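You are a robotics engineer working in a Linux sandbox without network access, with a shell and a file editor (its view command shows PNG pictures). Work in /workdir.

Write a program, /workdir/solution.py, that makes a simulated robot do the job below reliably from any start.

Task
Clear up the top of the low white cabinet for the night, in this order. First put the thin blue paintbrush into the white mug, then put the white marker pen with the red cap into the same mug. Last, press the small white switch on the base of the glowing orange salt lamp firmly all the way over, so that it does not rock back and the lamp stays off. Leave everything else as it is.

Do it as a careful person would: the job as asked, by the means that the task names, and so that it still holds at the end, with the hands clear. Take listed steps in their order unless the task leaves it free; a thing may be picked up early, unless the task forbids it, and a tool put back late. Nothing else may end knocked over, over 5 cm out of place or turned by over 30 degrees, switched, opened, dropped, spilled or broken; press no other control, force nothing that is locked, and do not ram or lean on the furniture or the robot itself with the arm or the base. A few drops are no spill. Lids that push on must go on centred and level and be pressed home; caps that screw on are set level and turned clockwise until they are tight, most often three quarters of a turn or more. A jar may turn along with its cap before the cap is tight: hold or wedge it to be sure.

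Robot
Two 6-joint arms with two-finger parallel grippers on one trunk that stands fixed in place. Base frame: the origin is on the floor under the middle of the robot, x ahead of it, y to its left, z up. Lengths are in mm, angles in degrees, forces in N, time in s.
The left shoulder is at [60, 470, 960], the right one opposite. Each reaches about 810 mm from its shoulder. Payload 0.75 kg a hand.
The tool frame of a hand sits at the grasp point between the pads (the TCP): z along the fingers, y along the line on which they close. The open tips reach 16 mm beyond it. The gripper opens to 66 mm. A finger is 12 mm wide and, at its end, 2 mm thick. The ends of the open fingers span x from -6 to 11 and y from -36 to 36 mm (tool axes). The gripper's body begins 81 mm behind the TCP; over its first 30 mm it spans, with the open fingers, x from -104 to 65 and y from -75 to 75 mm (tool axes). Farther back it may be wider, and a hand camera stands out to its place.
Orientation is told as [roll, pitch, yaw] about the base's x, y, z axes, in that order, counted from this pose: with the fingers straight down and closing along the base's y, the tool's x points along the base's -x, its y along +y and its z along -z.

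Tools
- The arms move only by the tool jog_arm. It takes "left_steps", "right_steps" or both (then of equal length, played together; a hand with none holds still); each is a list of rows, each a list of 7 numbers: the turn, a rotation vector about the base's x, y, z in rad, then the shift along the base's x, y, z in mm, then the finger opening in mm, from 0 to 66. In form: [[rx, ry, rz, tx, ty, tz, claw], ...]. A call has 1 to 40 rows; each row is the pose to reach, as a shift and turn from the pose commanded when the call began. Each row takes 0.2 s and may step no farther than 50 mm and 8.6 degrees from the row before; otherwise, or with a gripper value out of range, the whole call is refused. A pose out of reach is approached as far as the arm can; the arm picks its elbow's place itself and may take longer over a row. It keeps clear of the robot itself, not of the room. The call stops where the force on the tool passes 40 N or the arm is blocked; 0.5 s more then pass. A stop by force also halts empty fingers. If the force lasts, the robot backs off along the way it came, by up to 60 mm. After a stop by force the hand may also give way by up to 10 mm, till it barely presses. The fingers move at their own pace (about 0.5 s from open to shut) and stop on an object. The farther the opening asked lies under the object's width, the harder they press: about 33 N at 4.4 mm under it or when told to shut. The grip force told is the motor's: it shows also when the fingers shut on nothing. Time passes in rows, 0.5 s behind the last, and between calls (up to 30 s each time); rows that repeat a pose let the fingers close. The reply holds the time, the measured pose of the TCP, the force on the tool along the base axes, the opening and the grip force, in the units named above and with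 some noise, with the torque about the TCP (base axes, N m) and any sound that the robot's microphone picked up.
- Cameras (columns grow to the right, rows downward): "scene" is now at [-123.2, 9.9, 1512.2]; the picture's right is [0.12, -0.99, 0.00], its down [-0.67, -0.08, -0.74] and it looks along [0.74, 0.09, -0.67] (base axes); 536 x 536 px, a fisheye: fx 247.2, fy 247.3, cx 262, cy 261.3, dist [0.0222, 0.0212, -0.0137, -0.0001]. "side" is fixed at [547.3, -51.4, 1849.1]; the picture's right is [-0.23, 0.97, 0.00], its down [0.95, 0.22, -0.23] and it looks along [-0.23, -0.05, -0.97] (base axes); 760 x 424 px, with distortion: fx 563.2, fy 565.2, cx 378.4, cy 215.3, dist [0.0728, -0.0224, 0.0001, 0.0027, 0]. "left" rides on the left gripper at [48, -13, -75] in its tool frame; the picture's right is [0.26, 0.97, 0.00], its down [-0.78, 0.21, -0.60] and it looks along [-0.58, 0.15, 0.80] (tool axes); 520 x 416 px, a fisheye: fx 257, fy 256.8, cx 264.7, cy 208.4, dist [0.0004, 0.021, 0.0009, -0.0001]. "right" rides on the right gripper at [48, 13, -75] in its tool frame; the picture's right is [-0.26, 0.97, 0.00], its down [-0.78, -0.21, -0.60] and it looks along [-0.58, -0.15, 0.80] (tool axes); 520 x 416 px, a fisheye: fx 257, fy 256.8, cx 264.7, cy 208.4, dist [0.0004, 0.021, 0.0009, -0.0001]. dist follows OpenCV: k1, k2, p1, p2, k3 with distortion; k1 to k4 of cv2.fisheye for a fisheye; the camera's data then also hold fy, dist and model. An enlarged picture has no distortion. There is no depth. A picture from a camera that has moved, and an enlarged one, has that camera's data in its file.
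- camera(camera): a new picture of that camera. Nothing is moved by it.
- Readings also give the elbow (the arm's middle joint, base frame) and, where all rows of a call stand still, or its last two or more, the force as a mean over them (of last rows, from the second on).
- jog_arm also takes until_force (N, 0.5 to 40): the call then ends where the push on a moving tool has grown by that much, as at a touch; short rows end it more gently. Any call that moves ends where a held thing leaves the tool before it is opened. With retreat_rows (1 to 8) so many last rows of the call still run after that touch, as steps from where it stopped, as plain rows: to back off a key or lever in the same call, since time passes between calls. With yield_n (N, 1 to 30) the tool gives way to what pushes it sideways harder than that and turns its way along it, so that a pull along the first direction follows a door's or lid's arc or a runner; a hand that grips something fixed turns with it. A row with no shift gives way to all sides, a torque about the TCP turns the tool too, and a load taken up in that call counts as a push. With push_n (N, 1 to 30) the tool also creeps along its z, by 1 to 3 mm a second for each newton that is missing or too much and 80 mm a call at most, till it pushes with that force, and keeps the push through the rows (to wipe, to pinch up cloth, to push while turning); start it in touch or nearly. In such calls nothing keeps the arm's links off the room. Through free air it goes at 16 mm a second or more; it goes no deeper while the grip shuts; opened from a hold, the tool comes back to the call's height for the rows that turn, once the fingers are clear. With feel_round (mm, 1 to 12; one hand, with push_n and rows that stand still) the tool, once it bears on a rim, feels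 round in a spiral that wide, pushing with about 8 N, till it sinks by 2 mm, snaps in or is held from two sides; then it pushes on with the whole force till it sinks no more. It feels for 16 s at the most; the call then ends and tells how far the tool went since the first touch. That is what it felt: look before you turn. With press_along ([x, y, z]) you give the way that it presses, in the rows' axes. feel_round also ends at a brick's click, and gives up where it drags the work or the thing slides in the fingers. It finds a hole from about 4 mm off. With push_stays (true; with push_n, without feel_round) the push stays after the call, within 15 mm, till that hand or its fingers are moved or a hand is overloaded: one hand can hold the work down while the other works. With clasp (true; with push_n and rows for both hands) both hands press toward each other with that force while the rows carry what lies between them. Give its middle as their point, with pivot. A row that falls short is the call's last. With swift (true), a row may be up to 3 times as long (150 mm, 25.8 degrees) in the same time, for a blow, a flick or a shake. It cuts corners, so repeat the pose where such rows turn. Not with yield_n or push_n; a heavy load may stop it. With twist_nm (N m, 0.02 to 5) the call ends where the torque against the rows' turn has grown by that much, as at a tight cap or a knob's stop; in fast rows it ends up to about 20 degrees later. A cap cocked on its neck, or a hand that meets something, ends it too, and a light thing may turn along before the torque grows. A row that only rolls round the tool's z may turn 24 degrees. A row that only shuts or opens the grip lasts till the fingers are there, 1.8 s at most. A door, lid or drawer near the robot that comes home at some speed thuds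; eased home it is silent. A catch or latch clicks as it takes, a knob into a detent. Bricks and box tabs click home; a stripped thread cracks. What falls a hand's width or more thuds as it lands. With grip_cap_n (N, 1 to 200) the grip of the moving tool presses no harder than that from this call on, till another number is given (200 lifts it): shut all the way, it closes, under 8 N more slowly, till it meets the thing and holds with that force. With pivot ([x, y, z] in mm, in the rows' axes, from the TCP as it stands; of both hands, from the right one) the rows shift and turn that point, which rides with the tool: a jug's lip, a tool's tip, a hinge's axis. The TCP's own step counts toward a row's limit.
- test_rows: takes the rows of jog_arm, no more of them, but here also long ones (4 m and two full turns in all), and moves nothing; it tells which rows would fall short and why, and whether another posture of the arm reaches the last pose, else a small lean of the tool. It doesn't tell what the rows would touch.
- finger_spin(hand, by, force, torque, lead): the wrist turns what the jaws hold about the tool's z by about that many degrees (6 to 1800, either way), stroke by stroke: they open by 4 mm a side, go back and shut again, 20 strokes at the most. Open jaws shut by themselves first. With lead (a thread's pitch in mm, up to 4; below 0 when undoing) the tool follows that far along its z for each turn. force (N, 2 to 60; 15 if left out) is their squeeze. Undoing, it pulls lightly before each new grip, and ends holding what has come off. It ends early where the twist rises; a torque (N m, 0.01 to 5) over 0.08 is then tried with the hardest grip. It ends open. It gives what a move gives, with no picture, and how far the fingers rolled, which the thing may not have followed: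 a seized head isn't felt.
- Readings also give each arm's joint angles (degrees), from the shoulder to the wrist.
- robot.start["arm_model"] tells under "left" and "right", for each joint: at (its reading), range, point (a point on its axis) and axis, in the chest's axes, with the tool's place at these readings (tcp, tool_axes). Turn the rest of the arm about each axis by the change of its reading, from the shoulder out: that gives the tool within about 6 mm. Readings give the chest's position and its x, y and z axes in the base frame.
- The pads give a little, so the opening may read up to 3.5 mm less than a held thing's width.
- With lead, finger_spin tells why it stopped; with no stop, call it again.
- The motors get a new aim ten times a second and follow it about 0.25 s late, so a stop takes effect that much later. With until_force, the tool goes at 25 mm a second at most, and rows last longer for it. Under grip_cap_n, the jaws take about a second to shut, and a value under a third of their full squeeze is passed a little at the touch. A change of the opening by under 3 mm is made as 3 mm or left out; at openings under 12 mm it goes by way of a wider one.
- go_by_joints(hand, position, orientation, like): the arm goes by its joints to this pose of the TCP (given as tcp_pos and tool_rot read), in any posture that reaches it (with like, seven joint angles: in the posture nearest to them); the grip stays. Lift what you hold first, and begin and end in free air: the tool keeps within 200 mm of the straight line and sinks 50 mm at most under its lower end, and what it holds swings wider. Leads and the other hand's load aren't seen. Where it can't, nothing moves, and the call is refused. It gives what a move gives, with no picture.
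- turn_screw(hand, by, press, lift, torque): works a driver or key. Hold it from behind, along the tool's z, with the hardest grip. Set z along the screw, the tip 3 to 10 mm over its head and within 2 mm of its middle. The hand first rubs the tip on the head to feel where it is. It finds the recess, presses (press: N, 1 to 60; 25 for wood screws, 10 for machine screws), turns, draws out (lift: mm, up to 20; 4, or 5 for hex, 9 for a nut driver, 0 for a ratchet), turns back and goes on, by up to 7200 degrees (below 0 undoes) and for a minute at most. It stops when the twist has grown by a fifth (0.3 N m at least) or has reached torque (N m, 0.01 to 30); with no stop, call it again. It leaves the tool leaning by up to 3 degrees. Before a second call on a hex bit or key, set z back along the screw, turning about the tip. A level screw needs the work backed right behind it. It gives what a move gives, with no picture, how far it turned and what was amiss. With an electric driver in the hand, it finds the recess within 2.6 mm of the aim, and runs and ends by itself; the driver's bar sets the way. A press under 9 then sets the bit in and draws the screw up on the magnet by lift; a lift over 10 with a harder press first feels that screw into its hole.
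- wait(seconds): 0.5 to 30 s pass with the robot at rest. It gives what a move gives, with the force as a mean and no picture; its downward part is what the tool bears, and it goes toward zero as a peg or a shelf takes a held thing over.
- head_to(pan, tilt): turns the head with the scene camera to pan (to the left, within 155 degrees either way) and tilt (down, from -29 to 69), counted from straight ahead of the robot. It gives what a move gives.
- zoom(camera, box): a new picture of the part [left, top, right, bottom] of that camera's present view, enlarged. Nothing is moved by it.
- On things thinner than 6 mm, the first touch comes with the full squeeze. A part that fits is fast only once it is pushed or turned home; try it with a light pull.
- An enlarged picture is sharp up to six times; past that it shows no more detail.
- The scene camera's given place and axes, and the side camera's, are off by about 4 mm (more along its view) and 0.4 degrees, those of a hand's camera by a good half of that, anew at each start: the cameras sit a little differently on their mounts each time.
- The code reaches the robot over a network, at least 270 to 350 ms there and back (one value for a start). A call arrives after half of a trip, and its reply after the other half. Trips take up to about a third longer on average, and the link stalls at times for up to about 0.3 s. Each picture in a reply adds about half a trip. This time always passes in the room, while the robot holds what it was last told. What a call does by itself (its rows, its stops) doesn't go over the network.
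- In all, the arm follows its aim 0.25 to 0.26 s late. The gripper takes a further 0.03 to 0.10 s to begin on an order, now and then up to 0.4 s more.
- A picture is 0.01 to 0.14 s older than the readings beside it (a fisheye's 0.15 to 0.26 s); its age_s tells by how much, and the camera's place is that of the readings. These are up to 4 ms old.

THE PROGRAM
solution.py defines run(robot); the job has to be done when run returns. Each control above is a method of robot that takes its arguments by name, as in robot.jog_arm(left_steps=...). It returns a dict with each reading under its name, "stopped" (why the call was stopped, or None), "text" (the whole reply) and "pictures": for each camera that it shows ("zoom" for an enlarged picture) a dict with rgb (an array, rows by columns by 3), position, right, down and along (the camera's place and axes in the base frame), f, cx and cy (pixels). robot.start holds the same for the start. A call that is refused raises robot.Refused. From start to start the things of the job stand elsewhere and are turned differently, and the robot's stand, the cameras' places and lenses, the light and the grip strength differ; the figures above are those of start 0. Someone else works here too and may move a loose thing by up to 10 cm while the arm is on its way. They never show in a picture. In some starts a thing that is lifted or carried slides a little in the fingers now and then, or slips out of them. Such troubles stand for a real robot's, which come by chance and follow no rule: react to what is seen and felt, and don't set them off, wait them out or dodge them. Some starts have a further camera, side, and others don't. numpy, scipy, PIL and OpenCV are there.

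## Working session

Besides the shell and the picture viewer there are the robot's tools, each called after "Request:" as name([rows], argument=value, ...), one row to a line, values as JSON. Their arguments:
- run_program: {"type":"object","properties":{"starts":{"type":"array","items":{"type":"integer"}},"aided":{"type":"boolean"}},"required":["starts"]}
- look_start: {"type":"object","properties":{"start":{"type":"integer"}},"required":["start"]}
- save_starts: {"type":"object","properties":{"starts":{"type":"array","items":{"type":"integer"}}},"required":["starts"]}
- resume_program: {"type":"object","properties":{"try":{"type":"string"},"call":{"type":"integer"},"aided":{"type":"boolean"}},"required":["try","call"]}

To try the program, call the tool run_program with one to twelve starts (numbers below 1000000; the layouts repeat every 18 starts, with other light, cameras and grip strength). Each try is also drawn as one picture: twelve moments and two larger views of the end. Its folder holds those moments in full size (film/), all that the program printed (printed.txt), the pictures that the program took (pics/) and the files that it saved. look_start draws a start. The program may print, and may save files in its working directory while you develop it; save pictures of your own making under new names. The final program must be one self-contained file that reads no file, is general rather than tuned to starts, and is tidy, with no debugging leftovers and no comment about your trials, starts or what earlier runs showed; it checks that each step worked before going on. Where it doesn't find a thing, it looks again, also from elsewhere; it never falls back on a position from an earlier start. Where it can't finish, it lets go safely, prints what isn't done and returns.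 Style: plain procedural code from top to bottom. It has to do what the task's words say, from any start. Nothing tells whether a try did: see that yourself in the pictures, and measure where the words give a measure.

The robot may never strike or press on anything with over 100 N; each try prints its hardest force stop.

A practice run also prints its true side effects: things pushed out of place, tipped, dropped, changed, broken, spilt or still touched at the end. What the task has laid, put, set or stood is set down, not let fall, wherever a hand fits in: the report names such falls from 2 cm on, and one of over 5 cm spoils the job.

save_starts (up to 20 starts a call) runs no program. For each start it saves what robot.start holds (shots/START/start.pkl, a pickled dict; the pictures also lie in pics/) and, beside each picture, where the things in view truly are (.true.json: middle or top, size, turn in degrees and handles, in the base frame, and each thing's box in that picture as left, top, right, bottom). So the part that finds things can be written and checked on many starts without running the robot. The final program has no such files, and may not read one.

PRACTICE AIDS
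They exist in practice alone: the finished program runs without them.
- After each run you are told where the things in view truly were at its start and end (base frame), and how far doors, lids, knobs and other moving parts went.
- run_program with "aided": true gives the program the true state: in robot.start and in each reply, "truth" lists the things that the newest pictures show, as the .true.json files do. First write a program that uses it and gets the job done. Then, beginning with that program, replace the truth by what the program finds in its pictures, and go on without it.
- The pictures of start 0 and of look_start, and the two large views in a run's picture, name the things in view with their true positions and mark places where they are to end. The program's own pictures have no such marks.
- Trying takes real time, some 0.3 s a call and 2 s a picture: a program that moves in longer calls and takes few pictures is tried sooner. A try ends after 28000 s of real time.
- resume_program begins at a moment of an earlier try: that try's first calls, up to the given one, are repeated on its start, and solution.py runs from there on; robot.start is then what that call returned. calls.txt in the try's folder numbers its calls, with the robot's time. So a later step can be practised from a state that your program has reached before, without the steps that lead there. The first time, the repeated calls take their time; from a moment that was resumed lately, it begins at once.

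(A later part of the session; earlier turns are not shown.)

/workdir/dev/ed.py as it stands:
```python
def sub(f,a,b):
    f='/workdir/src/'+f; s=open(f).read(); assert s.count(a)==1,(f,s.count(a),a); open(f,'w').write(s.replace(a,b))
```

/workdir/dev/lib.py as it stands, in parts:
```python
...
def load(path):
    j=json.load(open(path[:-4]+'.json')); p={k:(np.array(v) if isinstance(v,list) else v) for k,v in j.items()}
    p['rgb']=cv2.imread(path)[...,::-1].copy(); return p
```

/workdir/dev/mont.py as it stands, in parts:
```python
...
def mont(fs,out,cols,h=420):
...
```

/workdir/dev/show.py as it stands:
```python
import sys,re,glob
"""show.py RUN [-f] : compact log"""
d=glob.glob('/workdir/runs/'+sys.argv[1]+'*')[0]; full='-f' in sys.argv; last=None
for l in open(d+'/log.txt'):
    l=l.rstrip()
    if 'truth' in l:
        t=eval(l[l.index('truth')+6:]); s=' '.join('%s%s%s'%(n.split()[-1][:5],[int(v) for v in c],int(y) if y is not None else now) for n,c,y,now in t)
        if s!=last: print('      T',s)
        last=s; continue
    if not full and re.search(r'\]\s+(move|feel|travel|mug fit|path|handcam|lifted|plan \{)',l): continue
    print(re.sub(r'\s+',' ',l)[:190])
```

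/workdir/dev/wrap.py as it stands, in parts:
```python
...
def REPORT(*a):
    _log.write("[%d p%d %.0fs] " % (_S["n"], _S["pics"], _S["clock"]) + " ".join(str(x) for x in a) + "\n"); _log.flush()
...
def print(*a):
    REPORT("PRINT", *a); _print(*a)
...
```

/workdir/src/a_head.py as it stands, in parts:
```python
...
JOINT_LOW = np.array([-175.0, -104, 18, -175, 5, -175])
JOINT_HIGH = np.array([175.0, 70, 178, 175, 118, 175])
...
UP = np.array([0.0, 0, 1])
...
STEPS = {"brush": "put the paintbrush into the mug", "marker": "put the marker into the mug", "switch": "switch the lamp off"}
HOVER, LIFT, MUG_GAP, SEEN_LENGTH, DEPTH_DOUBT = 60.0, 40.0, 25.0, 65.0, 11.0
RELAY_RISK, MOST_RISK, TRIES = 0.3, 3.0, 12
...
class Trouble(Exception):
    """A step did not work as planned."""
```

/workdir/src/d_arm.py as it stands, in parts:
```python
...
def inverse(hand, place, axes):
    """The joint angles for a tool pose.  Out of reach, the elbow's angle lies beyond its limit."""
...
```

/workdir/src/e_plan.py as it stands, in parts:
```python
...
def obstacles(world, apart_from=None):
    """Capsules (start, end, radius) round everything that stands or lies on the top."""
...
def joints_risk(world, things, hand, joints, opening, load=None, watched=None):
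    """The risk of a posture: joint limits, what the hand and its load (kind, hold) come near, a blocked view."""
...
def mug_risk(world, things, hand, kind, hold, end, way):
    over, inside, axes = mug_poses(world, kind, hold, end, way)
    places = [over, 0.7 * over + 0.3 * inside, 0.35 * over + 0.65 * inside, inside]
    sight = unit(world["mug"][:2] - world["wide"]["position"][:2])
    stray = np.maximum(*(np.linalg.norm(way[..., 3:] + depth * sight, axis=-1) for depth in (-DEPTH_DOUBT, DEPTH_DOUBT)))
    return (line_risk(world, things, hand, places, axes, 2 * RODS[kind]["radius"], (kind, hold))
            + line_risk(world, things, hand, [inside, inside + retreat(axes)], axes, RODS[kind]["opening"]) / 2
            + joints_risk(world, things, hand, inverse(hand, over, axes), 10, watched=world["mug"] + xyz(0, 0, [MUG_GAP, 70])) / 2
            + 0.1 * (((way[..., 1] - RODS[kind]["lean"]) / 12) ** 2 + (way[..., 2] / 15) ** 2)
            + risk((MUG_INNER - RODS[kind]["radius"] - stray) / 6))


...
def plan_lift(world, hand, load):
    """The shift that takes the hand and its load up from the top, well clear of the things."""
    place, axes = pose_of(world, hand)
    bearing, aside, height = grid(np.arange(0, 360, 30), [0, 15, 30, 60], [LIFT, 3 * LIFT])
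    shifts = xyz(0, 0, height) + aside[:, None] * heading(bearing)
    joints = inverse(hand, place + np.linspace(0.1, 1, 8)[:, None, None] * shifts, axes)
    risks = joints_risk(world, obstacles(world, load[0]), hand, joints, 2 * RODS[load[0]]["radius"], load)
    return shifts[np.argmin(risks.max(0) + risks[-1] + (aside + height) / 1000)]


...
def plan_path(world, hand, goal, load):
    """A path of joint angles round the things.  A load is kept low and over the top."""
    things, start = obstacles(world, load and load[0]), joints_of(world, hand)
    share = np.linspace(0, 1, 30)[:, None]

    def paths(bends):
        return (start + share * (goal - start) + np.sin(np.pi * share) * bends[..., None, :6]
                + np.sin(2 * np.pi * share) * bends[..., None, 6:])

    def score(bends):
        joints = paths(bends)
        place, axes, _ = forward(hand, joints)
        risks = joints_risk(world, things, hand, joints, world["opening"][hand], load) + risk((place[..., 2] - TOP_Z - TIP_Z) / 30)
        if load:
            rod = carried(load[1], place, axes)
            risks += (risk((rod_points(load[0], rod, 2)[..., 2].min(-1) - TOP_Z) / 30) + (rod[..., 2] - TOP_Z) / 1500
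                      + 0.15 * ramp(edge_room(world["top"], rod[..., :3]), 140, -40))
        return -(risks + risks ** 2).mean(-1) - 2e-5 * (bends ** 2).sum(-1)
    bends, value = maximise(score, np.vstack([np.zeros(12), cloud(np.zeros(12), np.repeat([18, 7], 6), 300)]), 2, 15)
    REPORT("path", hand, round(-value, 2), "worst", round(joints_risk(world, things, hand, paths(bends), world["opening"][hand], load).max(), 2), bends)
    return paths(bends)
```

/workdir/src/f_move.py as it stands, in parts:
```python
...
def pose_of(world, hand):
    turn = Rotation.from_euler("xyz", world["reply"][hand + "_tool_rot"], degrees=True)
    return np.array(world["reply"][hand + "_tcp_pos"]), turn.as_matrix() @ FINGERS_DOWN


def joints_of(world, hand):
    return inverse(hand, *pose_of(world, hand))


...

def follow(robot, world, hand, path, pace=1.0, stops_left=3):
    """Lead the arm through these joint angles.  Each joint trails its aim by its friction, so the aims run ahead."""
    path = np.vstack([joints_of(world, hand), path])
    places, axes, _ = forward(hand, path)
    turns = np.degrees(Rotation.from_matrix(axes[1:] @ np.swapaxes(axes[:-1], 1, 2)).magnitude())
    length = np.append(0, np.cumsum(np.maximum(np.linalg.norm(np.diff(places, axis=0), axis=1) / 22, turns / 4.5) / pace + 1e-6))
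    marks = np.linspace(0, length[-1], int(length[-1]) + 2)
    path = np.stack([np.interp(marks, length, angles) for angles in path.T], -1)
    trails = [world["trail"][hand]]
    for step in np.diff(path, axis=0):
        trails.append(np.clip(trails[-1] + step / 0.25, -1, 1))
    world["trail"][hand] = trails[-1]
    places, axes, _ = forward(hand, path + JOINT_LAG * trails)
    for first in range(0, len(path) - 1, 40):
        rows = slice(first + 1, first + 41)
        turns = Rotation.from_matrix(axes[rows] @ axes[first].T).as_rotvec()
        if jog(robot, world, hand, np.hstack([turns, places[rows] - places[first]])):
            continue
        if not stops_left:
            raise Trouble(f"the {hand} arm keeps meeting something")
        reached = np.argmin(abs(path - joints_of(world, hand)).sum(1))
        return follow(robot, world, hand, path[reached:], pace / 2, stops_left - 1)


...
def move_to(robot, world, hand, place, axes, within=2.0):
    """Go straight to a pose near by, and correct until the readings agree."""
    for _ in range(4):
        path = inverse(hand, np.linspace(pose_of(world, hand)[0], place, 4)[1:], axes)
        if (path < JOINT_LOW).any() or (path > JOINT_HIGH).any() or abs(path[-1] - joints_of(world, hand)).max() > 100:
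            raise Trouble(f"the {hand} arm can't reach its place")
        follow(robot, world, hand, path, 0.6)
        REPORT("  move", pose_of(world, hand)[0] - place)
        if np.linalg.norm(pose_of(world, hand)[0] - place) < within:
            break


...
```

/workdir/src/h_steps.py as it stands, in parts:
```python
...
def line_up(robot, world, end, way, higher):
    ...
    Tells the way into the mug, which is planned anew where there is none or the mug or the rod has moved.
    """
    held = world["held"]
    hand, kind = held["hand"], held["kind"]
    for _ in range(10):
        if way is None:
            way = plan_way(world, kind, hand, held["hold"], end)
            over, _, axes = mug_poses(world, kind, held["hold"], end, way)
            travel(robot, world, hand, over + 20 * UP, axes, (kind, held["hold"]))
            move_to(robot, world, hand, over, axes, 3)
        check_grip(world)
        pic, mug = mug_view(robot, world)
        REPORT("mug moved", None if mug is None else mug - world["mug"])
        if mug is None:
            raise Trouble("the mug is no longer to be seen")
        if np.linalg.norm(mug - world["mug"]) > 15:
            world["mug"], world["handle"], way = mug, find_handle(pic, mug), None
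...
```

Request:
run_program(starts=[40,42,43,44,45,46,47,48,49,50,51,52], aided=true)

```text
start 40: the program ran to its end; ended at 408 s after 240 calls; force stops 1, the hardest at 40 N; side effects: none; picture: runs/019_start40/film.png
truly, at the start (base frame, mm): art brush middle [484.0, 288.0, 745.0], turned 14.0 degrees; mug middle [434.0, -326.0, 787.0], turned -20.0 degrees; marker pen middle [475.0, -98.0, 749.0], turned 176.0 degrees; lamp switch middle [520.0, 25.0, 764.0], slid to 5.0 (shut -5.0, open 5.0); salt lamp middle [589.0, 20.0, 840.0], turned 90.0 degrees; lid middle [690.0, -260.0, 950.0], turned 90.0 degrees; water bottle middle [690.0, -260.0, 846.0], turned 90.0 degrees
truly, at the end (base frame, mm): art brush middle [428.0, -351.0, 839.0], turned -73.0 degrees; mug middle [434.0, -326.0, 787.0], turned -20.0 degrees; marker pen middle [427.0, -301.0, 814.0], turned -81.0 degrees; lamp switch middle [520.0, 15.0, 764.0], slid to -5.0 (shut -5.0, open 5.0)
truly, parts that move: lamp switch slides from -5 (shut) to 5 (open) mm: 5 at the start, -5 to 5 on the way, -5 at the end; left cabinet door turns from 0 (shut) to 105 (open) degrees: 0 at the start, 0 to 0 on the way, 0 at the end; right cabinet door turns from 0 (shut) to 105 (open) degrees: 0 at the start, 0 to 0 on the way, 0 at the end
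Trying again: the brush has been moved.
Done: put the paintbrush into the mug.
Done: put the marker into the mug.
Done: switch the lamp off.
calls 240 pics 47 sim 406 s real 457 s

start 42: the program ran to its end; ended at 336 s after 205 calls; force stops 0; side effects: none; picture: runs/019_start42/film.png
truly, at the start (base frame, mm): art brush middle [396.0, 272.0, 745.0], turned 71.0 degrees; mug middle [341.0, -430.0, 787.0], turned -159.0 degrees; marker pen middle [396.0, -188.0, 749.0], turned -145.0 degrees; lamp switch middle [420.0, -25.0, 764.0], slid to 5.0 (shut -5.0, open 5.0); salt lamp middle [489.0, -30.0, 840.0], turned 90.0 degrees; lid middle [590.0, -310.0, 950.0], turned 90.0 degrees; salt lamp cord middle [593.0, 159.0, 755.0]; salt lamp plug middle [688.0, 210.0, 860.0], turned -90.0 degrees; spray bottle trigger middle [602.0, -448.0, 965.0], turned to -0.0 degrees (shut 0.0, open 20.0); water bottle middle [590.0, -310.0, 846.0], turned 90.0 degrees
truly, at the end (base frame, mm): art brush middle [353.0, -456.0, 840.0], turned -90.0 degrees; mug middle [342.0, -430.0, 787.0], turned -159.0 degrees; marker pen middle [366.0, -439.0, 813.0], turned -75.0 degrees; lamp switch middle [420.0, -38.0, 764.0], slid to -5.0 (shut -5.0, open 5.0); spray bottle trigger middle [602.0, -448.0, 965.0], turned to -0.0 degrees (shut 0.0, open 20.0); lid middle [590.0, -310.0, 950.0], turned 90.0 degrees; spray bottle middle [570.0, -430.0, 875.0], turned 150.0 degrees
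truly, parts that move: lamp switch slides from -5 (shut) to 5 (open) mm: 5 at the start, -5 to 5 on the way, -5 at the end; spray bottle trigger turns from 0 (shut) to 20 (open) degrees: -0 at the start, -0 to -0 on the way, -0 at the end; left cabinet door turns from 0 (shut) to 105 (open) degrees: 0 at the start, 0 to 0 on the way, 0 at the end; right cabinet door turns from 0 (shut) to 105 (open) degrees: 0 at the start, 0 to 0 on the way, 0 at the end
Trying again: the right arm stopped in row 5 (right hand): the held thing left the tool; the commanded pose is now the measured one.
Done: put the paintbrush into the mug.
Done: put the marker into the mug.
Done: switch the lamp off.
calls 205 pics 43 sim 334 s real 359 s

start 43: the program ran to its end; ended at 340 s after 211 calls; force stops 0; side effects: none; picture: runs/019_start43/film.png
truly, at the start (base frame, mm): art brush middle [417.0, 309.0, 745.0], turned -119.0 degrees; mug middle [434.0, -384.0, 787.0], turned -70.0 degrees; marker pen middle [428.0, -182.0, 749.0], turned -47.0 degrees; lamp switch middle [470.0, 25.0, 764.0], slid to 5.0 (shut -5.0, open 5.0); lid middle [640.0, -260.0, 950.0], turned 90.0 degrees; water bottle middle [640.0, -260.0, 846.0], turned 90.0 degrees; spray bottle middle [620.0, -380.0, 875.0], turned 150.0 degrees; salt lamp middle [539.0, 20.0, 840.0], turned 90.0 degrees
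truly, at the end (base frame, mm): art brush middle [442.0, -397.0, 839.0], turned -68.0 degrees; mug middle [434.0, -384.0, 787.0], turned -70.0 degrees; marker pen middle [427.0, -392.0, 814.0], turned 50.0 degrees; lamp switch middle [470.0, 15.0, 764.0], slid to -5.0 (shut -5.0, open 5.0)
truly, parts that move: lamp switch slides from -5 (shut) to 5 (open) mm: 5 at the start, -5 to 5 on the way, -5 at the end; left cabinet door turns from 0 (shut) to 105 (open) degrees: 0 at the start, 0 to 0 on the way, 0 at the end; right cabinet door turns from 0 (shut) to 105 (open) degrees: 0 at the start, 0 to 0 on the way, 0 at the end
Trying again: the brush has been moved.
Done: put the paintbrush into the mug.
Done: put the marker into the mug.
Done: switch the lamp off.
calls 211 pics 43 sim 338 s real 396 s

start 44: the program ran to its end; ended at 305 s after 188 calls; force stops 0; side effects: none; picture: runs/019_start44/film.png
truly, at the start (base frame, mm): art brush middle [545.0, 277.0, 745.0], turned -48.0 degrees; mug middle [609.0, -141.0, 787.0], turned 142.0 degrees; marker pen middle [476.0, -165.0, 749.0], turned 75.0 degrees; lamp switch middle [570.0, 25.0, 764.0], slid to 5.0 (shut -5.0, open 5.0); lid middle [740.0, -260.0, 950.0], turned 90.0 degrees; salt lamp middle [639.0, 20.0, 840.0], turned 90.0 degrees; water bottle middle [740.0, -260.0, 846.0], turned 90.0 degrees; spray bottle middle [720.0, -380.0, 875.0], turned 150.0 degrees; spray bottle trigger middle [752.0, -398.0, 965.0], turned to -0.0 degrees (shut 0.0, open 20.0)
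truly, at the end (base frame, mm): art brush middle [644.0, -178.0, 839.0], turned -42.0 degrees; mug middle [609.0, -141.0, 787.0], turned 142.0 degrees; marker pen middle [626.0, -150.0, 814.0], turned 73.0 degrees; lamp switch middle [570.0, 15.0, 764.0], slid to -5.0 (shut -5.0, open 5.0)
truly, parts that move: lamp switch slides from -5 (shut) to 5 (open) mm: 5 at the start, -5 to 5 on the way, -5 at the end; spray bottle trigger turns from 0 (shut) to 20 (open) degrees: -0 at the start, -0 to -0 on the way, -0 at the end; left cabinet door turns from 0 (shut) to 105 (open) degrees: 0 at the start, 0 to 0 on the way, 0 at the end; right cabinet door turns from 0 (shut) to 105 (open) degrees: 0 at the start, 0 to 0 on the way, 0 at the end
Done: put the paintbrush into the mug.
Done: put the marker into the mug.
Done: switch the lamp off.
calls 188 pics 38 sim 303 s real 339 s

start 45: the program ran to its end; ended at 520 s after 308 calls; force stops 5, the hardest at 40 N; side effects: none; picture: runs/019_start45/film.png
truly, at the start (base frame, mm): art brush middle [272.0, 185.0, 745.0], turned -28.0 degrees; mug middle [732.0, -167.0, 787.0], turned 106.0 degrees; marker pen middle [561.0, -1.0, 749.0], turned 39.0 degrees; lamp switch middle [456.0, 138.0, 764.0], slid to 5.0 (shut -5.0, open 5.0); salt lamp middle [508.0, 183.0, 840.0], turned 135.0 degrees; salt lamp cord middle [449.0, 390.0, 755.0]; salt lamp plug middle [479.0, 494.0, 860.0], turned -45.0 degrees
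truly, at the end (base frame, mm): art brush middle [764.0, -165.0, 840.0], turned 45.0 degrees; mug middle [732.0, -167.0, 787.0], turned 107.0 degrees; marker pen middle [733.0, -172.0, 814.0], turned -88.0 degrees; lamp switch middle [463.0, 131.0, 764.0], slid to -5.0 (shut -5.0, open 5.0); salt lamp plug middle [479.0, 494.0, 860.0], turned -45.0 degrees; salt lamp cord middle [449.0, 390.0, 755.0]
truly, parts that move: lamp switch slides from -5 (shut) to 5 (open) mm: 5 at the start, -5 to 5 on the way, -5 at the end; left cabinet door turns from 0 (shut) to 105 (open) degrees: 0 at the start, 0 to 0 on the way, 0 at the end; right cabinet door turns from 0 (shut) to 105 (open) degrees: 0 at the start, 0 to 0 on the way, 0 at the end; spray bottle trigger turns from 0 (shut) to 20 (open) degrees: -0 at the start, -0 to -0 on the way, -0 at the end
Trying again: the right arm stopped in row 12 (right hand): the held thing left the tool; the commanded pose is now the measured one.
Trying again: the right arm can't reach its place.
Trying again: the right arm keeps meeting something.
Done: put the paintbrush into the mug.
Done: put the marker into the mug.
Done: switch the lamp off.
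calls 308 pics 56 sim 518 s real 594 s

start 46: the program ran to its end; ended at 537 s after 315 calls; force stops 0; side effects: none; picture: runs/019_start46/film.png
truly, at the start (base frame, mm): art brush middle [372.0, 278.0, 745.0], turned 145.0 degrees; mug middle [450.0, -219.0, 787.0], turned 37.0 degrees; marker pen middle [340.0, -141.0, 749.0], turned 91.0 degrees; lamp switch middle [420.0, -25.0, 764.0], slid to 5.0 (shut -5.0, open 5.0); salt lamp middle [489.0, -30.0, 840.0], turned 90.0 degrees; lid middle [590.0, -310.0, 950.0], turned 90.0 degrees; salt lamp cord middle [593.0, 159.0, 755.0]; salt lamp plug middle [688.0, 210.0, 860.0], turned -90.0 degrees; water bottle middle [590.0, -310.0, 846.0], turned 90.0 degrees; spray bottle trigger middle [602.0, -448.0, 965.0], turned to -0.0 degrees (shut 0.0, open 20.0)
truly, at the end (base frame, mm): art brush middle [459.0, -253.0, 840.0], turned -46.0 degrees; mug middle [450.0, -219.0, 787.0], turned 37.0 degrees; marker pen middle [444.0, -219.0, 815.0], turned 69.0 degrees; lamp switch middle [420.0, -35.0, 764.0], slid to -5.0 (shut -5.0, open 5.0); spray bottle trigger middle [602.0, -448.0, 965.0], turned to -0.0 degrees (shut 0.0, open 20.0); lid middle [590.0, -310.0, 950.0], turned 90.0 degrees; spray bottle middle [570.0, -430.0, 875.0], turned 150.0 degrees
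truly, parts that move: lamp switch slides from -5 (shut) to 5 (open) mm: 5 at the start, -5 to 5 on the way, -5 at the end; spray bottle trigger turns from 0 (shut) to 20 (open) degrees: -0 at the start, -0 to -0 on the way, -0 at the end; left cabinet door turns from 0 (shut) to 105 (open) degrees: 0 at the start, 0 to 0 on the way, 0 at the end; right cabinet door turns from 0 (shut) to 105 (open) degrees: 0 at the start, 0 to 0 on the way, 0 at the end
Trying again: the brush has been moved.
Trying again: the right arm stopped in row 8 (right hand): the held thing left the tool; the commanded pose is now the measured one.
Done: put the paintbrush into the mug.
Done: put the marker into the mug.
Done: switch the lamp off.
calls 315 pics 60 sim 535 s real 585 s

start 47: the program ran to its end; ended at 310 s after 190 calls; force stops 0; side effects: none; picture: runs/019_start47/film.png
truly, at the start (base frame, mm): art brush middle [517.0, 309.0, 745.0], turned 146.0 degrees; mug middle [513.0, -391.0, 787.0], turned 170.0 degrees; marker pen middle [484.0, -130.0, 749.0], turned -106.0 degrees; lamp switch middle [570.0, 25.0, 764.0], slid to 5.0 (shut -5.0, open 5.0); lid middle [740.0, -260.0, 950.0], turned 90.0 degrees; salt lamp middle [639.0, 20.0, 840.0], turned 90.0 degrees; spray bottle trigger middle [752.0, -398.0, 965.0], turned to -0.0 degrees (shut 0.0, open 20.0); water bottle middle [740.0, -260.0, 846.0], turned 90.0 degrees
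truly, at the end (base frame, mm): art brush middle [544.0, -424.0, 840.0], turned -72.0 degrees; mug middle [513.0, -391.0, 787.0], turned 170.0 degrees; marker pen middle [525.0, -408.0, 814.0], turned 32.0 degrees; lamp switch middle [570.0, 15.0, 764.0], slid to -5.0 (shut -5.0, open 5.0)
truly, parts that move: lamp switch slides from -5 (shut) to 5 (open) mm: 5 at the start, -5 to 5 on the way, -5 at the end; spray bottle trigger turns from 0 (shut) to 20 (open) degrees: -0 at the start, -0 to -0 on the way, -0 at the end; left cabinet door turns from 0 (shut) to 105 (open) degrees: 0 at the start, 0 to 0 on the way, 0 at the end; right cabinet door turns from 0 (shut) to 105 (open) degrees: 0 at the start, 0 to 0 on the way, 0 at the end
Done: put the paintbrush into the mug.
Done: put the marker into the mug.
Done: switch the lamp off.
calls 190 pics 37 sim 307 s real 351 s

start 48: the program ran to its end; ended at 307 s after 199 calls; force stops 0; side effects: none; picture: runs/019_start48/film.png
truly, at the start (base frame, mm): art brush middle [383.0, 161.0, 745.0], turned 155.0 degrees; mug middle [384.0, -314.0, 787.0], turned -70.0 degrees; marker pen middle [404.0, -161.0, 749.0], turned -11.0 degrees; lamp switch middle [420.0, -25.0, 764.0], slid to 5.0 (shut -5.0, open 5.0); salt lamp middle [489.0, -30.0, 840.0], turned 90.0 degrees; lid middle [590.0, -310.0, 950.0], turned 90.0 degrees; spray bottle trigger middle [602.0, -448.0, 965.0], turned to -0.0 degrees (shut 0.0, open 20.0); water bottle middle [590.0, -310.0, 846.0], turned 90.0 degrees; salt lamp cord middle [593.0, 159.0, 755.0]; spray bottle middle [570.0, -430.0, 875.0], turned 150.0 degrees; salt lamp plug middle [688.0, 210.0, 860.0], turned -90.0 degrees
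truly, at the end (base frame, mm): art brush middle [385.0, -264.0, 842.0], turned 57.0 degrees; mug middle [384.0, -314.0, 787.0], turned -69.0 degrees; marker pen middle [385.0, -283.0, 812.0], turned -128.0 degrees; lamp switch middle [420.0, -41.0, 764.0], slid to -5.0 (shut -5.0, open 5.0); spray bottle trigger middle [602.0, -448.0, 965.0], turned to -0.0 degrees (shut 0.0, open 20.0); lid middle [590.0, -310.0, 950.0], turned 90.0 degrees; spray bottle middle [570.0, -430.0, 875.0], turned 150.0 degrees
truly, parts that move: lamp switch slides from -5 (shut) to 5 (open) mm: 5 at the start, -5 to 5 on the way, -5 at the end; spray bottle trigger turns from 0 (shut) to 20 (open) degrees: -0 at the start, -0 to -0 on the way, -0 at the end; left cabinet door turns from 0 (shut) to 105 (open) degrees: 0 at the start, 0 to 0 on the way, 0 at the end; right cabinet door turns from 0 (shut) to 105 (open) degrees: 0 at the start, 0 to 0 on the way, 0 at the end
Done: put the paintbrush into the mug.
Done: put the marker into the mug.
Done: switch the lamp off.
calls 199 pics 37 sim 305 s real 340 s

start 49: the program ran to its end; ended at 240 s after 145 calls; force stops 0; side effects: none; picture: runs/019_start49/film.png
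truly, at the start (base frame, mm): art brush middle [486.0, -13.0, 745.0], turned -133.0 degrees; mug middle [521.0, -590.0, 787.0], turned 1.0 degrees; marker pen middle [542.0, -466.0, 749.0], turned 50.0 degrees; lamp switch middle [520.0, -225.0, 764.0], slid to 5.0 (shut -5.0, open 5.0); lid middle [690.0, -510.0, 950.0], turned 90.0 degrees; spray bottle trigger middle [702.0, -648.0, 965.0], turned to -0.0 degrees (shut 0.0, open 20.0); salt lamp middle [589.0, -230.0, 840.0], turned 90.0 degrees; water bottle middle [690.0, -510.0, 846.0], turned 90.0 degrees; spray bottle middle [670.0, -630.0, 875.0], turned 150.0 degrees
truly, at the end (base frame, mm): art brush middle [511.0, -622.0, 839.0], turned -76.0 degrees; mug middle [521.0, -590.0, 787.0], turned 1.0 degrees; marker pen middle [493.0, -610.0, 814.0], turned 51.0 degrees; lamp switch middle [520.0, -235.0, 764.0], slid to -5.0 (shut -5.0, open 5.0)
truly, parts that move: lamp switch slides from -5 (shut) to 5 (open) mm: 5 at the start, -5 to 5 on the way, -5 at the end; spray bottle trigger turns from 0 (shut) to 20 (open) degrees: -0 at the start, -0 to -0 on the way, -0 at the end; left cabinet door turns from 0 (shut) to 105 (open) degrees: 0 at the start, 0 to 0 on the way, 0 at the end; right cabinet door turns from 0 (shut) to 105 (open) degrees: 0 at the start, 0 to 0 on the way, 0 at the end
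Done: put the paintbrush into the mug.
Done: put the marker into the mug.
Done: switch the lamp off.
calls 145 pics 29 sim 237 s real 251 s

start 50: the program ran to its end; ended at 294 s after 186 calls; force stops 0; side effects: none; picture: runs/019_start50/film.png
truly, at the start (base frame, mm): art brush middle [430.0, 298.0, 745.0], turned 14.0 degrees; mug middle [464.0, -328.0, 787.0], turned 0.0 degrees; marker pen middle [453.0, -121.0, 749.0], turned -173.0 degrees; lamp switch middle [470.0, 25.0, 764.0], slid to 5.0 (shut -5.0, open 5.0); salt lamp middle [539.0, 20.0, 840.0], turned 90.0 degrees; lid middle [640.0, -260.0, 950.0], turned 90.0 degrees; water bottle middle [640.0, -260.0, 846.0], turned 90.0 degrees; spray bottle middle [620.0, -380.0, 875.0], turned 150.0 degrees
truly, at the end (base frame, mm): art brush middle [461.0, -357.0, 840.0], turned -71.0 degrees; mug middle [464.0, -328.0, 787.0], turned 1.0 degrees; marker pen middle [437.0, -320.0, 810.0], turned 95.0 degrees; lamp switch middle [470.0, 14.0, 764.0], slid to -5.0 (shut -5.0, open 5.0)
truly, parts that move: lamp switch slides from -5 (shut) to 5 (open) mm: 5 at the start, -5 to 5 on the way, -5 at the end; left cabinet door turns from 0 (shut) to 105 (open) degrees: 0 at the start, 0 to 0 on the way, 0 at the end; right cabinet door turns from 0 (shut) to 105 (open) degrees: 0 at the start, 0 to 0 on the way, 0 at the end
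Done: put the paintbrush into the mug.
Done: put the marker into the mug.
Done: switch the lamp off.
calls 186 pics 37 sim 292 s real 337 s

start 51: the program ran to its end; ended at 344 s after 208 calls; force stops 0; side effects: none; picture: runs/019_start51/film.png
truly, at the start (base frame, mm): art brush middle [450.0, 109.0, 745.0], turned -82.0 degrees; mug middle [574.0, -247.0, 787.0], turned 138.0 degrees; marker pen middle [408.0, -165.0, 749.0], turned 86.0 degrees; lamp switch middle [520.0, -25.0, 764.0], slid to 5.0 (shut -5.0, open 5.0); salt lamp middle [589.0, -30.0, 840.0], turned 90.0 degrees; lid middle [690.0, -310.0, 950.0], turned 90.0 degrees; salt lamp cord middle [693.0, 159.0, 755.0]
truly, at the end (base frame, mm): art brush middle [612.0, -283.0, 840.0], turned -37.0 degrees; mug middle [573.0, -250.0, 787.0], turned 142.0 degrees; marker pen middle [578.0, -254.0, 809.0], turned -169.0 degrees; lamp switch middle [520.0, -37.0, 764.0], slid to -5.0 (shut -5.0, open 5.0)
truly, parts that move: lamp switch slides from -5 (shut) to 5 (open) mm: 5 at the start, -5 to 5 on the way, -5 at the end; left cabinet door turns from 0 (shut) to 105 (open) degrees: 0 at the start, 0 to 0 on the way, 0 at the end; spray bottle trigger turns from 0 (shut) to 20 (open) degrees: -0 at the start, -0 to -0 on the way, -0 at the end; right cabinet door turns from 0 (shut) to 105 (open) degrees: 0 at the start, 0 to 0 on the way, 0 at the end
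Trying again: the mug is no longer to be seen.
Done: put the paintbrush into the mug.
Done: put the marker into the mug.
Done: switch the lamp off.
calls 208 pics 38 sim 342 s real 389 s

start 52: the program ran to its end; ended at 303 s after 193 calls; force stops 0; side effects: none; picture: runs/019_start52/film.png
truly, at the start (base frame, mm): art brush middle [541.0, 268.0, 745.0], turned -82.0 degrees; mug middle [494.0, -386.0, 787.0], turned 85.0 degrees; marker pen middle [579.0, -163.0, 749.0], turned -179.0 degrees; lamp switch middle [570.0, -25.0, 764.0], slid to 5.0 (shut -5.0, open 5.0); salt lamp middle [639.0, -30.0, 840.0], turned 90.0 degrees
truly, at the end (base frame, mm): art brush middle [505.0, -435.0, 839.0], turned -71.0 degrees; mug middle [495.0, -386.0, 787.0], turned 85.0 degrees; marker pen middle [488.0, -426.0, 814.0], turned 46.0 degrees; lamp switch middle [570.0, -35.0, 764.0], slid to -5.0 (shut -5.0, open 5.0)
truly, parts that move: lamp switch slides from -5 (shut) to 5 (open) mm: 5 at the start, -5 to 5 on the way, -5 at the end; left cabinet door turns from 0 (shut) to 105 (open) degrees: 0 at the start, 0 to 0 on the way, 0 at the end; right cabinet door turns from 0 (shut) to 105 (open) degrees: 0 at the start, 0 to 0 on the way, 0 at the end; spray bottle trigger turns from 0 (shut) to 20 (open) degrees: -0 at the start, -0 to -0 on the way, -0 at the end
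Done: put the paintbrush into the mug.
Done: put the marker into the mug.
Done: switch the lamp off.
calls 193 pics 37 sim 300 s real 342 s
```

```bash
cd /workdir && python3 dev/sum.py 019 | cut -c1-330; for s in 42 45 46; do echo "-- $s"; python3 dev/show.py 019_start$s -f | grep -v -E "feel|mug fit|switch \[|^\[[^]]*\] *$" | grep -B7 -A2 "TEXT.*left the tool" | cut -c1-165; done
```

```text
019_start40 ['1.8', '-11.0'] 54:the brush has been moved. 229:FORCE |
019_start42 ['19.6', '2.3'] 68:SLIP 68:the right arm stopped in row 5 (right hand): | 94:pivot12.76
019_start43 ['4.8', '-5.8'] 14:the brush has been moved. |
019_start44 ['8.2', '4.2'] | 66:pivot12.18
019_start45 ['4.3', '66.3', '1.9'] 135:SLIP 135:the right arm stopped in row 12 (right hand): 188:the right arm can't reach its place. 189:FORCE 190:FORCE 191:FORCE 192:FORCE 192:the right arm keeps meeting something. 204:FORCE 233:TEXT jog_arm ['right hand out of reach, approached as far as the arm can: row 37 | 134:pivot29.77 
019_start46 ['10.7', '-10.6'] 49:the brush has been moved. 178:SLIP 178:the right arm stopped in row 8 (right hand): |
019_start47 ['4.2', '-0.2'] |
019_start48 ['-12.3', '-9.5'] |
019_start49 ['2.7', '-4.4'] |
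019_start50 ['6.6', '8.1'] |
019_start51 ['-3.8', '-5.4'] 98:the mug is no longer to be seen. |
019_start52 ['5.1', '0.7'] |
-- 42
[54 p13 103s] error [-0.15 0.46 0. ] 0.6
[55 p13 106s] move [-1.22 -0.6 -2.97]
[56 p13 107s] move [-0.12 0.5 1.63]
[66 p13 118s] grip brush height 2.0 width 7.6
[67 p13 120s] lifted 7.6 [-12.99 -7.5 40. ]
[67 p13 120s] way [-81.11 18.32 1.75 0.48 -1.3 ] 0.12
[67 p13 120s] path right 0.16 worst 0.07 [ -0.81 -2.85 6.6 -0.61 -14.02 -4.78 3.77 -4.83 1.65 -3.44 -2.27 2.44]
[68 p13 124s] TEXT jog_arm ['stopped in row 5 (right hand): the held thing left the tool; the commanded pose is now the measured one', [([57.1, 35.1, 0.0, 78.4, -0.2
[68 p13 124s] PRINT Trying again: the right arm stopped in row 5 (right hand): the held thing left the tool; the commanded pose is now the measured one.
[69 p13 125s] path right 0.0 worst 0.02 [ 1.3 -0.9 -0.1 -0.15 -1.9 -0.21 0.86 -1.46 -1.7 -0.47 2.49 1.19]
-- 45
[133 p21 230s] move [0.16 0.03 3.56]
      T brush[766, -167, 840]42 mug[732, -167, 788]106 pen[756, -170, 935]26 switc[456, 138, 764]5.0
[134 p22 230s] mug moved [ 0.11 -0.23 0. ]
[134 p22 230s] held errors [29.77 0.77 3.83 -3.91 -1.75 -2.22 -1.22]
[134 p22 230s] held expected [ 733.5 -194.74 931.04 -0.04 -0. -1. ] fit 0.88 tip error [-38.32 -36.74 -18.59]
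[134 p22 230s] way [ 35.88 -10.26 1.28 -6.56 -0.06] 0.53
[134 p22 230s] path right 0.22 worst 0.11 [ 17.17 -4.84 17.38 5.7 -1.06 -14.7 -11.86 -6.22 2.57 -2.82 5.51 -0.24]
[135 p22 237s] TEXT jog_arm ['stopped in row 12 (right hand): the held thing left the tool; the commanded pose is now the measured one', [([31.1, 41.0, 0.0, 61.9, 34
[135 p22 237s] PRINT Trying again: the right arm stopped in row 12 (right hand): the held thing left the tool; the commanded pose is now the measured one.
[136 p22 238s] path right 0.0 worst 0.02 [ 0.44 0.18 -0.34 0.11 -2.26 -1.2 0.3 -0.54 -0.28 1.05 1.31 0.36]
-- 46
[164 p33 292s] move [-2.1 -0.7 -3.37]
[165 p33 293s] move [-2. -0.1 0.23]
[166 p33 294s] move [-0.1 -1.1 0.73]
[176 p33 306s] grip marker height 3.4 width 19.1
[177 p33 307s] lifted 19.1 [-12.99 -7.5 40. ]
[177 p33 307s] way [55.04 1.62 3.49 7.13 16.89] 0.72
[177 p33 307s] path right 0.14 worst 0.03 [-4.69 1.62 -5.06 0.27 -8.44 -1.78 -5.02 -7.14 3.85 0.48 -0.25 0.91]
[178 p33 312s] TEXT jog_arm ['stopped in row 8 (right hand): the held thing left the tool; the commanded pose is now the measured one', [([42.9, 25.6, 0.0, 93.9, 13.
[178 p33 312s] PRINT Trying again: the right arm stopped in row 8 (right hand): the held thing left the tool; the commanded pose is now the measured one.
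[179 p33 314s] path right 0.0 worst 0.02 [ 0.68 -0.71 0.57 0.45 -2.14 0.16 1.3 0.07 0.36 0.73 3.28 -0.82]
```

```bash
cd /workdir && python3 dev/show.py 019_start45 -f | grep -v -E "mug fit|switch \[|^\[[^]]*\] *$|survey brush" | awk -F'[][ ]' '{n=$2+0} n>=176 && n<=262 || /^      T/ && p {print; p=1} n>262 {exit}' | grep -v -E "feel" | sed 's/stopped in row . (right hand): the force.*measured one/FORCE/' | cut -c1-170 | head -70; grep "stopped in" runs/019_start45/log.txt | grep TEXT | sed 's/TEXT.*measured one//' | cut -c1-140
```

```text
      T brush[765, -166, 840]43 mug[732, -167, 788]107 pen[718, -166, 902]-19 switc[456, 138, 764]5.0
[182 p32 327s] in mug 66.3 [ 743.48 -178.27 835. ]
[183 p32 330s] move [ -1.6 2.9 -16.6]
[184 p32 331s] move [ 1.9 -1.3 1.3]
      T brush[764, -165, 840]45 mug[732, -167, 787]107 pen[716, -173, 951]-16 switc[456, 138, 764]5.0
[185 p33 331s] mug moved [ 0.89 -1.11 0. ]
[185 p33 331s] held errors [-1.68 3.82 3.05 1.44 -3.62 -0.23 -0.8 ]
[185 p33 331s] held expected [ 730.1 -176.65 922.25 -0.22 -0.14 0.97] fit 0.96 tip error [ 26.23 -2.64 -22.74]
[186 p33 333s] move [-1.33 -1.86 9.04]
[187 p33 334s] move [-1.03 -0.36 0.34]
      T brush[764, -165, 840]45 mug[732, -167, 787]107 pen[741, -177, 927]-16 switc[456, 138, 764]5.0
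[188 p34 334s] mug moved [ 0.22 -0.17 0. ]
[188 p34 334s] held errors [ 1.91 -0.09 3.81 -3.55 -4.93 -0.93 -1.47]
[188 p34 334s] held expected [ 754.92 -179.38 899.78 -0.21 -0.15 0.97] fit 0.94 tip error [ 1.26 1.38 -0.09]
[188 p34 334s] PRINT Trying again: the right arm can't reach its place.
[188 p34 334s] path right 0.72 worst 3.35 [ 7.18 -12.08 15.14 7.23 -5.04 1.21 5. -4.84 4.02 2.06 -1.39 1.75]
[189 p34 339s] TEXT jog_arm ['FORCE
[190 p34 341s] TEXT jog_arm ['FORCE
[191 p34 343s] TEXT jog_arm ['FORCE
[192 p34 345s] TEXT jog_arm ['FORCE
[192 p34 345s] PRINT Trying again: the right arm keeps meeting something.
[192 p34 345s] path right 0.12 worst 0.11 [ 0.3 -3.17 8.63 -1.15 -7.89 3.23 0.76 -0.92 5.17 7.44 -1.53 2.24]
[193 p34 355s] travel [-3.79 -4.18 2.45]
[194 p34 356s] move [-0.89 0.72 -0.15]
[204 p34 367s] TEXT jog_arm ['FORCE
[206 p34 370s] path right 0.0 worst 0.03 [ 0.48 -2.15 0.36 -0.06 -0.06 -0.8 -0.46 -1.66 0.24 0.48 2.19 0.69]
[207 p34 379s] travel [ 4.2 3.8 26.7]
      T brush[764, -165, 840]45 mug[732, -167, 787]107 pen[603, -24, 750]-124 switc[456, 138, 764]5.0
[212 p38 380s] survey marker lying [608.86 -16.23 749. -0.59 -0.81 -0. ] 0.76 standing [ 758.71 -199.88 813.81 -0.03 0.14 -0.99] 0.29
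[212 p38 380s] plans marker [ 1.05 1.07 16.55 14.9 1.75 1.76 1.77 1.72]
[212 p38 380s] plan {'hand': 'right', 'hold': array([39.11, 0. , 32.34, -0.86, 0. , -0.51]), 'bank': np.float64(3.274353386142887), 'end': -1, 'risk': np.float64(1.048767
[213 p38 388s] path right 0.01 worst 0.04 [-0.16 -0.63 0.06 -0.45 -1.8 0.47 -0.44 2.54 -0.86 -0.66 -3.75 0.2 ]
[214 p38 396s] travel [ -2.01 -2.69 -17.21]
[215 p39 396s] look marker [603.97 -27.09 750.28 -0.61 -0.8 0.01] 0.79
[215 p39 396s] error [ -5.86 -10.13 0. ] 1.4
[216 p39 398s] move [-2.86 0.62 -8.81]
[217 p39 400s] move [0.24 0.02 2.29]
[218 p39 400s] move [-0.56 -1.48 0.69]
[219 p40 400s] look marker [606.45 -29.35 749. -0.61 -0.79 0. ] 0.8
[219 p40 400s] error [ 2.32 -2.14 0. ] 0.2
[220 p40 402s] move [0.13 1.86 5.49]
[221 p40 403s] move [1.33 0.06 1.49]
[231 p40 414s] grip marker height -0.3 width 16.7
[232 p40 416s] lifted 16.7 [-12.99 -7.5 40. ]
[232 p40 416s] way [32. 3.51 0.41 -4.12 13.7 ] 0.78
[232 p40 416s] path right 0.13 worst 0.07 [ 9.05 -0.86 7.43 -0.45 -5.79 7.28 -2.84 0.16 -3.42 -1.73 1.02 -0.18]
[233 p40 425s] TEXT jog_arm ['right hand out of reach, approached as far as the arm can: row 37 (row 37: the arm is stretched; short by 20.0 mm and 4.0 degrees)']
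[233 p40 425s] travel [-13.75 34.48 -16. ]
[234 p40 427s] move [ 0.45 -1.12 -13.2 ]
[235 p40 429s] move [ 0.25 -2.02 -0.8 ]
      T brush[764, -165, 840]45 mug[732, -167, 787]107 pen[736, -167, 929]95 switc[456, 138, 764]5.0
[236 p41 429s] mug moved [-0.19 -0.28 0. ]
[236 p41 429s] held errors [-11.33 -3.75 -5.88 -15.48 -5.39 -3.08 -0.66]
[236 p41 429s] held expected [ 737.12 -173.48 926.56 0.05 0.04 1. ] fit 0.78 tip error [ 3.36 2.52 -2.52]
[237 p41 430s] move [-0.46 -0.02 9.92]
[238 p41 432s] move [-0.26 2.28 2.52]
[239 p41 432s] move [0.24 2.28 0.02]
      T brush[764, -165, 840]45 mug[732, -167, 787]107 pen[732, -165, 815]95 switc[456, 138, 764]5.0
[262 p42 455s] in mug 1.9 None
[135 p22 237s] ', [([31.1, 41.0, 0.0, 61.9, 34.1, 41.7, 129.5], [582.3, -68.2, 939.6])]]
[189 p34 339s] ', [([30.4, 56.7, 0.0, 30.0, 0.4, 47.0, -148.0], [686.5, -100.8, 953.4])]]
[190 p34 341s] ', [([30.3, 55.9, 0.0, 32.4, 3.7, 46.0, -149.1], [680.6, -96.0, 948.0])]]
[191 p34 343s] ', [([30.5, 55.8, 0.0, 32.5, 3.0, 45.8, -149.0], [680.9, -95.7, 950.0])]]
[192 p34 345s] ', [([30.6, 55.3, 0.0, 33.3, 4.1, 45.4, -148.8], [678.3, -93.3, 950.2])]]
[204 p34 367s] ', [([30.7, 60.2, 0.0, 69.0, 97.8, 25.7, -103.1], [592.2, -54.8, 763.6])]]
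```

```bash
cd /workdir && python3 dev/show.py 019_start51 -f | grep -v -E "feel|switch \[|^\[[^]]*\] *$" | grep -B14 -A12 "no longer to be seen" | cut -c1-150; python3 - <<'EOF'
import glob,sys,re
sys.path.insert(0,'/workdir/dev'); from mont import mont
d='/workdir/runs/019_start51'
pics=[f for f in sorted(glob.glob(d+'/pics/*.png')) if '/000_' not in f]
k=int(re.search(r'p(\d+)',[l for l in open(d+'/log.txt') if 'no longer to be' in l][0])[1])
d2='/workdir/runs/019_start45'; p2=[f for f in sorted(glob.glob(d2+'/pics/*.png')) if '/000_' not in f]
mont([pics[k-1],p2[30],p2[31],p2[41]],'/workdir/v/a.png',4,380)
EOF
```

```text
[78 p16 143s] move [-1.17 0.22 -2.57]
[79 p16 144s] move [-0.07 0.62 2.93]
[80 p16 145s] move [-0.07 -0.48 0.43]
[92 p16 158s] grip marker height -3.1 width 15.6
[93 p16 160s] lifted 15.6 [ 0. 0. 40.]
[93 p16 160s] way [-40.57 8.21 -2.06 8.5 14.74] 0.65
[93 p16 160s] path right 0.11 worst 0.04 [-3.14 -1.85 -5.64 -1.34 -6.11 2.85 -7.19 -4.08 0.16 -1.61 -0.77 -3.26]
[94 p16 168s] travel [ 2.45 3.18 -13.01]
[95 p16 169s] move [1.05 0.08 8.39]
[96 p16 170s] move [-1.05 0.38 2.79]
[97 p16 171s] move [-0.45 1.58 -0.11]
      T brush[629, -308, 835]-42 mug[581, -266, 800]144 pen[587, -262, 910]141 switc[520, -25, 764]5.0
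[98 p17 171s] mug fit 0.52
[98 p17 171s] mug moved None
[98 p17 171s] PRINT Trying again: the mug is no longer to be seen.
[98 p17 171s] path right 0.12 worst 0.09 [ 4.01 -2.37 -7.27 -6.5 -5.79 7.24 10.96 2.56 3.03 1.33 -8.27 -2.84]
[99 p17 180s] travel [-2.31 -5.74 1.54]
[100 p17 181s] move [-2.01 0.26 -1.36]
[112 p17 196s] path right 0.0 worst 0.02 [-0.44 1.03 -0.16 0.76 -1.06 -0.73 0.04 -0.3 0.74 -0.11 1.86 -1.2 ]
[113 p17 202s] travel [ 5.9 1.7 10.3]
      T brush[613, -280, 839]-36 mug[573, -250, 787]142 pen[432, -175, 749]86 switc[520, -25, 764]5.0
[118 p21 203s] mug fit 0.97
[118 p21 203s] survey brush lying [ 748.55 -342.56 744.7 0.87 -0.49 0. ] 0.44 standing [ 607.06 -284.75 836.06 0.5 -0.35 0.79] 0.71
[118 p21 203s] survey marker lying [ 423.95 -179.9 749. 0.07 1. 0. ] 0.84 standing [ 593.59 -259.95 811.83 0.21 -0.18 -0.96] 0.29
[118 p21 203s] plans marker [0.78 0.73 0.8 0.79 1.01 1.1 1.02 0.98]
[118 p21 203s] plan {'hand': 'right', 'hold': array([-41.75, 0. , 26.87, 0.92, 0. , -0.4 ]), 'bank': np.float64(-3.957108215172045), 'end': -1, 'risk'
[119 p21 212s] path right 0.01 worst 0.03 [-0.01 0.5 -0.47 1.79 -6.61 0.63 0.27 1.92 -0.24 -0.33 -3.82 -0.32]
```

View /workdir/v/a.png

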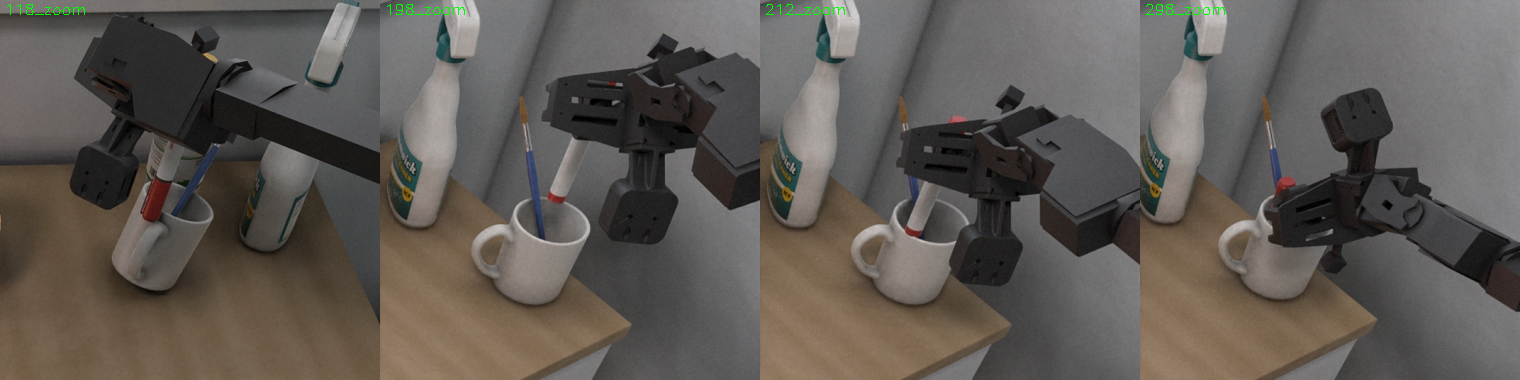

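```bash
cd /workdir && python3 - <<'EOF'
exec(open('/workdir/dev/ed.py').read())
sub('a_head.py','HOVER, LIFT, MUG_GAP, SEEN_LENGTH, DEPTH_DOUBT = 60.0, 40.0, 25.0, 65.0, 11.0','HOVER, LIFT, MUG_GAP, SEEN_LENGTH, DEPTH_DOUBT, TRAVEL_ROOM = 60.0, 40.0, 32.0, 65.0, 11.0, 20.0')
sub('e_plan.py','places = [over, 0.7 * over + 0.3 * inside,','places = [over + LIFT * UP, over, 0.65 * over + 0.35 * inside,')
sub('e_plan.py','''0.35 * over + 0.65 * inside, inside]''','''0.3 * over + 0.7 * inside, inside]''')
sub('e_plan.py','''    things, start = obstacles(world, load and load[0]), joints_of(world, hand)
''','''    *capsules, radii = obstacles(world, load and load[0])
    things, start = (*capsules, radii + TRAVEL_ROOM), joints_of(world, hand)
''')
sub('e_plan.py','(aside + height) / 1000','aside / 300 + height / 1000')
sub('e_plan.py','round(joints_risk(world, things, hand, paths(bends)','round(joints_risk(world, (*capsules, radii), hand, paths(bends)')
sub('h_steps.py','over + 20 * UP','over + LIFT * UP')
sub('f_move.py','''    for _ in range(4):
        path = inverse(hand, np.linspace(pose_of(world, hand)[0], place, 4)[1:], axes)
        if (path < JOINT_LOW).any() or (path > JOINT_HIGH).any() or abs(path[-1] - joints_of(world, hand)).max() > 100:
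            raise Trouble(f"the {hand} arm can't reach its place")
        follow(robot, world, hand, path, 0.6)
        REPORT("  move", pose_of(world, hand)[0] - place)
        if np.linalg.norm(pose_of(world, hand)[0] - place) < within:
            break
''','''    for _ in range(4):
        if np.linalg.norm(pose_of(world, hand)[0] - place) < within:
            break
        path = inverse(hand, np.linspace(pose_of(world, hand)[0], place, 4)[1:], axes)
        if (path < JOINT_LOW - 5).any() or (path > JOINT_HIGH + 5).any() or abs(path[-1] - joints_of(world, hand)).max() > 100:
            raise Trouble(f"the {hand} arm can't reach its place")
        follow(robot, world, hand, path, 0.6)
        REPORT("  move", pose_of(world, hand)[0] - place)
''')
sub('f_move.py','stops_left=3','stops_left=5')
sub('f_move.py','pace / 2, stops_left - 1','min(pace, 0.5), stops_left - 1')
EOF
grep -h "  travel" runs/01[89]*/log.txt | sed 's/.*travel \[//; s/\]//' | awk '{print int(sqrt($1*$1+$2*$2)), int($3)}' | python3 -c "
import sys,numpy as np; a=np.loadtxt(sys.stdin); print(len(a),np.percentile(a,[0,2,10,50,90,98,100],axis=0).T)"; grep -h "arm_model" -r dev/*.py | head -3; python3 - <<'EOF'
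import pickle; s=pickle.load(open('/workdir/shots/0/start.pkl','rb')); print([j['range'] for j in s['arm_model']['right']['joints']] if 'joints' in s['arm_model']['right'] else s['arm_model']['right'])
EOF
```

```text
300 [[  0.     0.     1.     4.     7.    10.    37.  ]
 [-20.   -17.02 -15.     3.    20.    25.    27.  ]]
{'at': [59.85, 10.62, 0.0, 69.78, -0.07, 100.12, 59.75], 'range': [[-175.0, 175.0], [-104.0, 70.0], [0.0, 0.0], [2.0, 178.0], [-175.0, 175.0], [-105.0, 126.0], [-175.0, 175.0]], 'point': [[60.0, -470.0, -48.1], [60.0, -470.0, 0.0], [60.0, -470.0, 0.0], [117.2, -371.6, 283.9], [216.2, -201.1, 317.3], [265.7, -115.8, 333.9], [265.4, -116.7, 229.2]], 'axis': [[0.0, 0.0, 1.0], [-0.8647, 0.5023, 0.0], [0.0, 0.0, 0.0], [-0.8647, 0.5023, 0.0], [0.4952, 0.8526, 0.1668], [-0.8646, 0.5024, -0.0011], [-0.0035, -0.0083, -1.0]], 'slides': [False, False, False, False, False, False, False], 'tcp': [265.1, -117.5, 134.2], 'tool_axes': [[-1.0, -0.0008, 0.0028], [-0.0009, 1.0, -0.0083], [-0.0027, -0.0083, -1.0]]}
```

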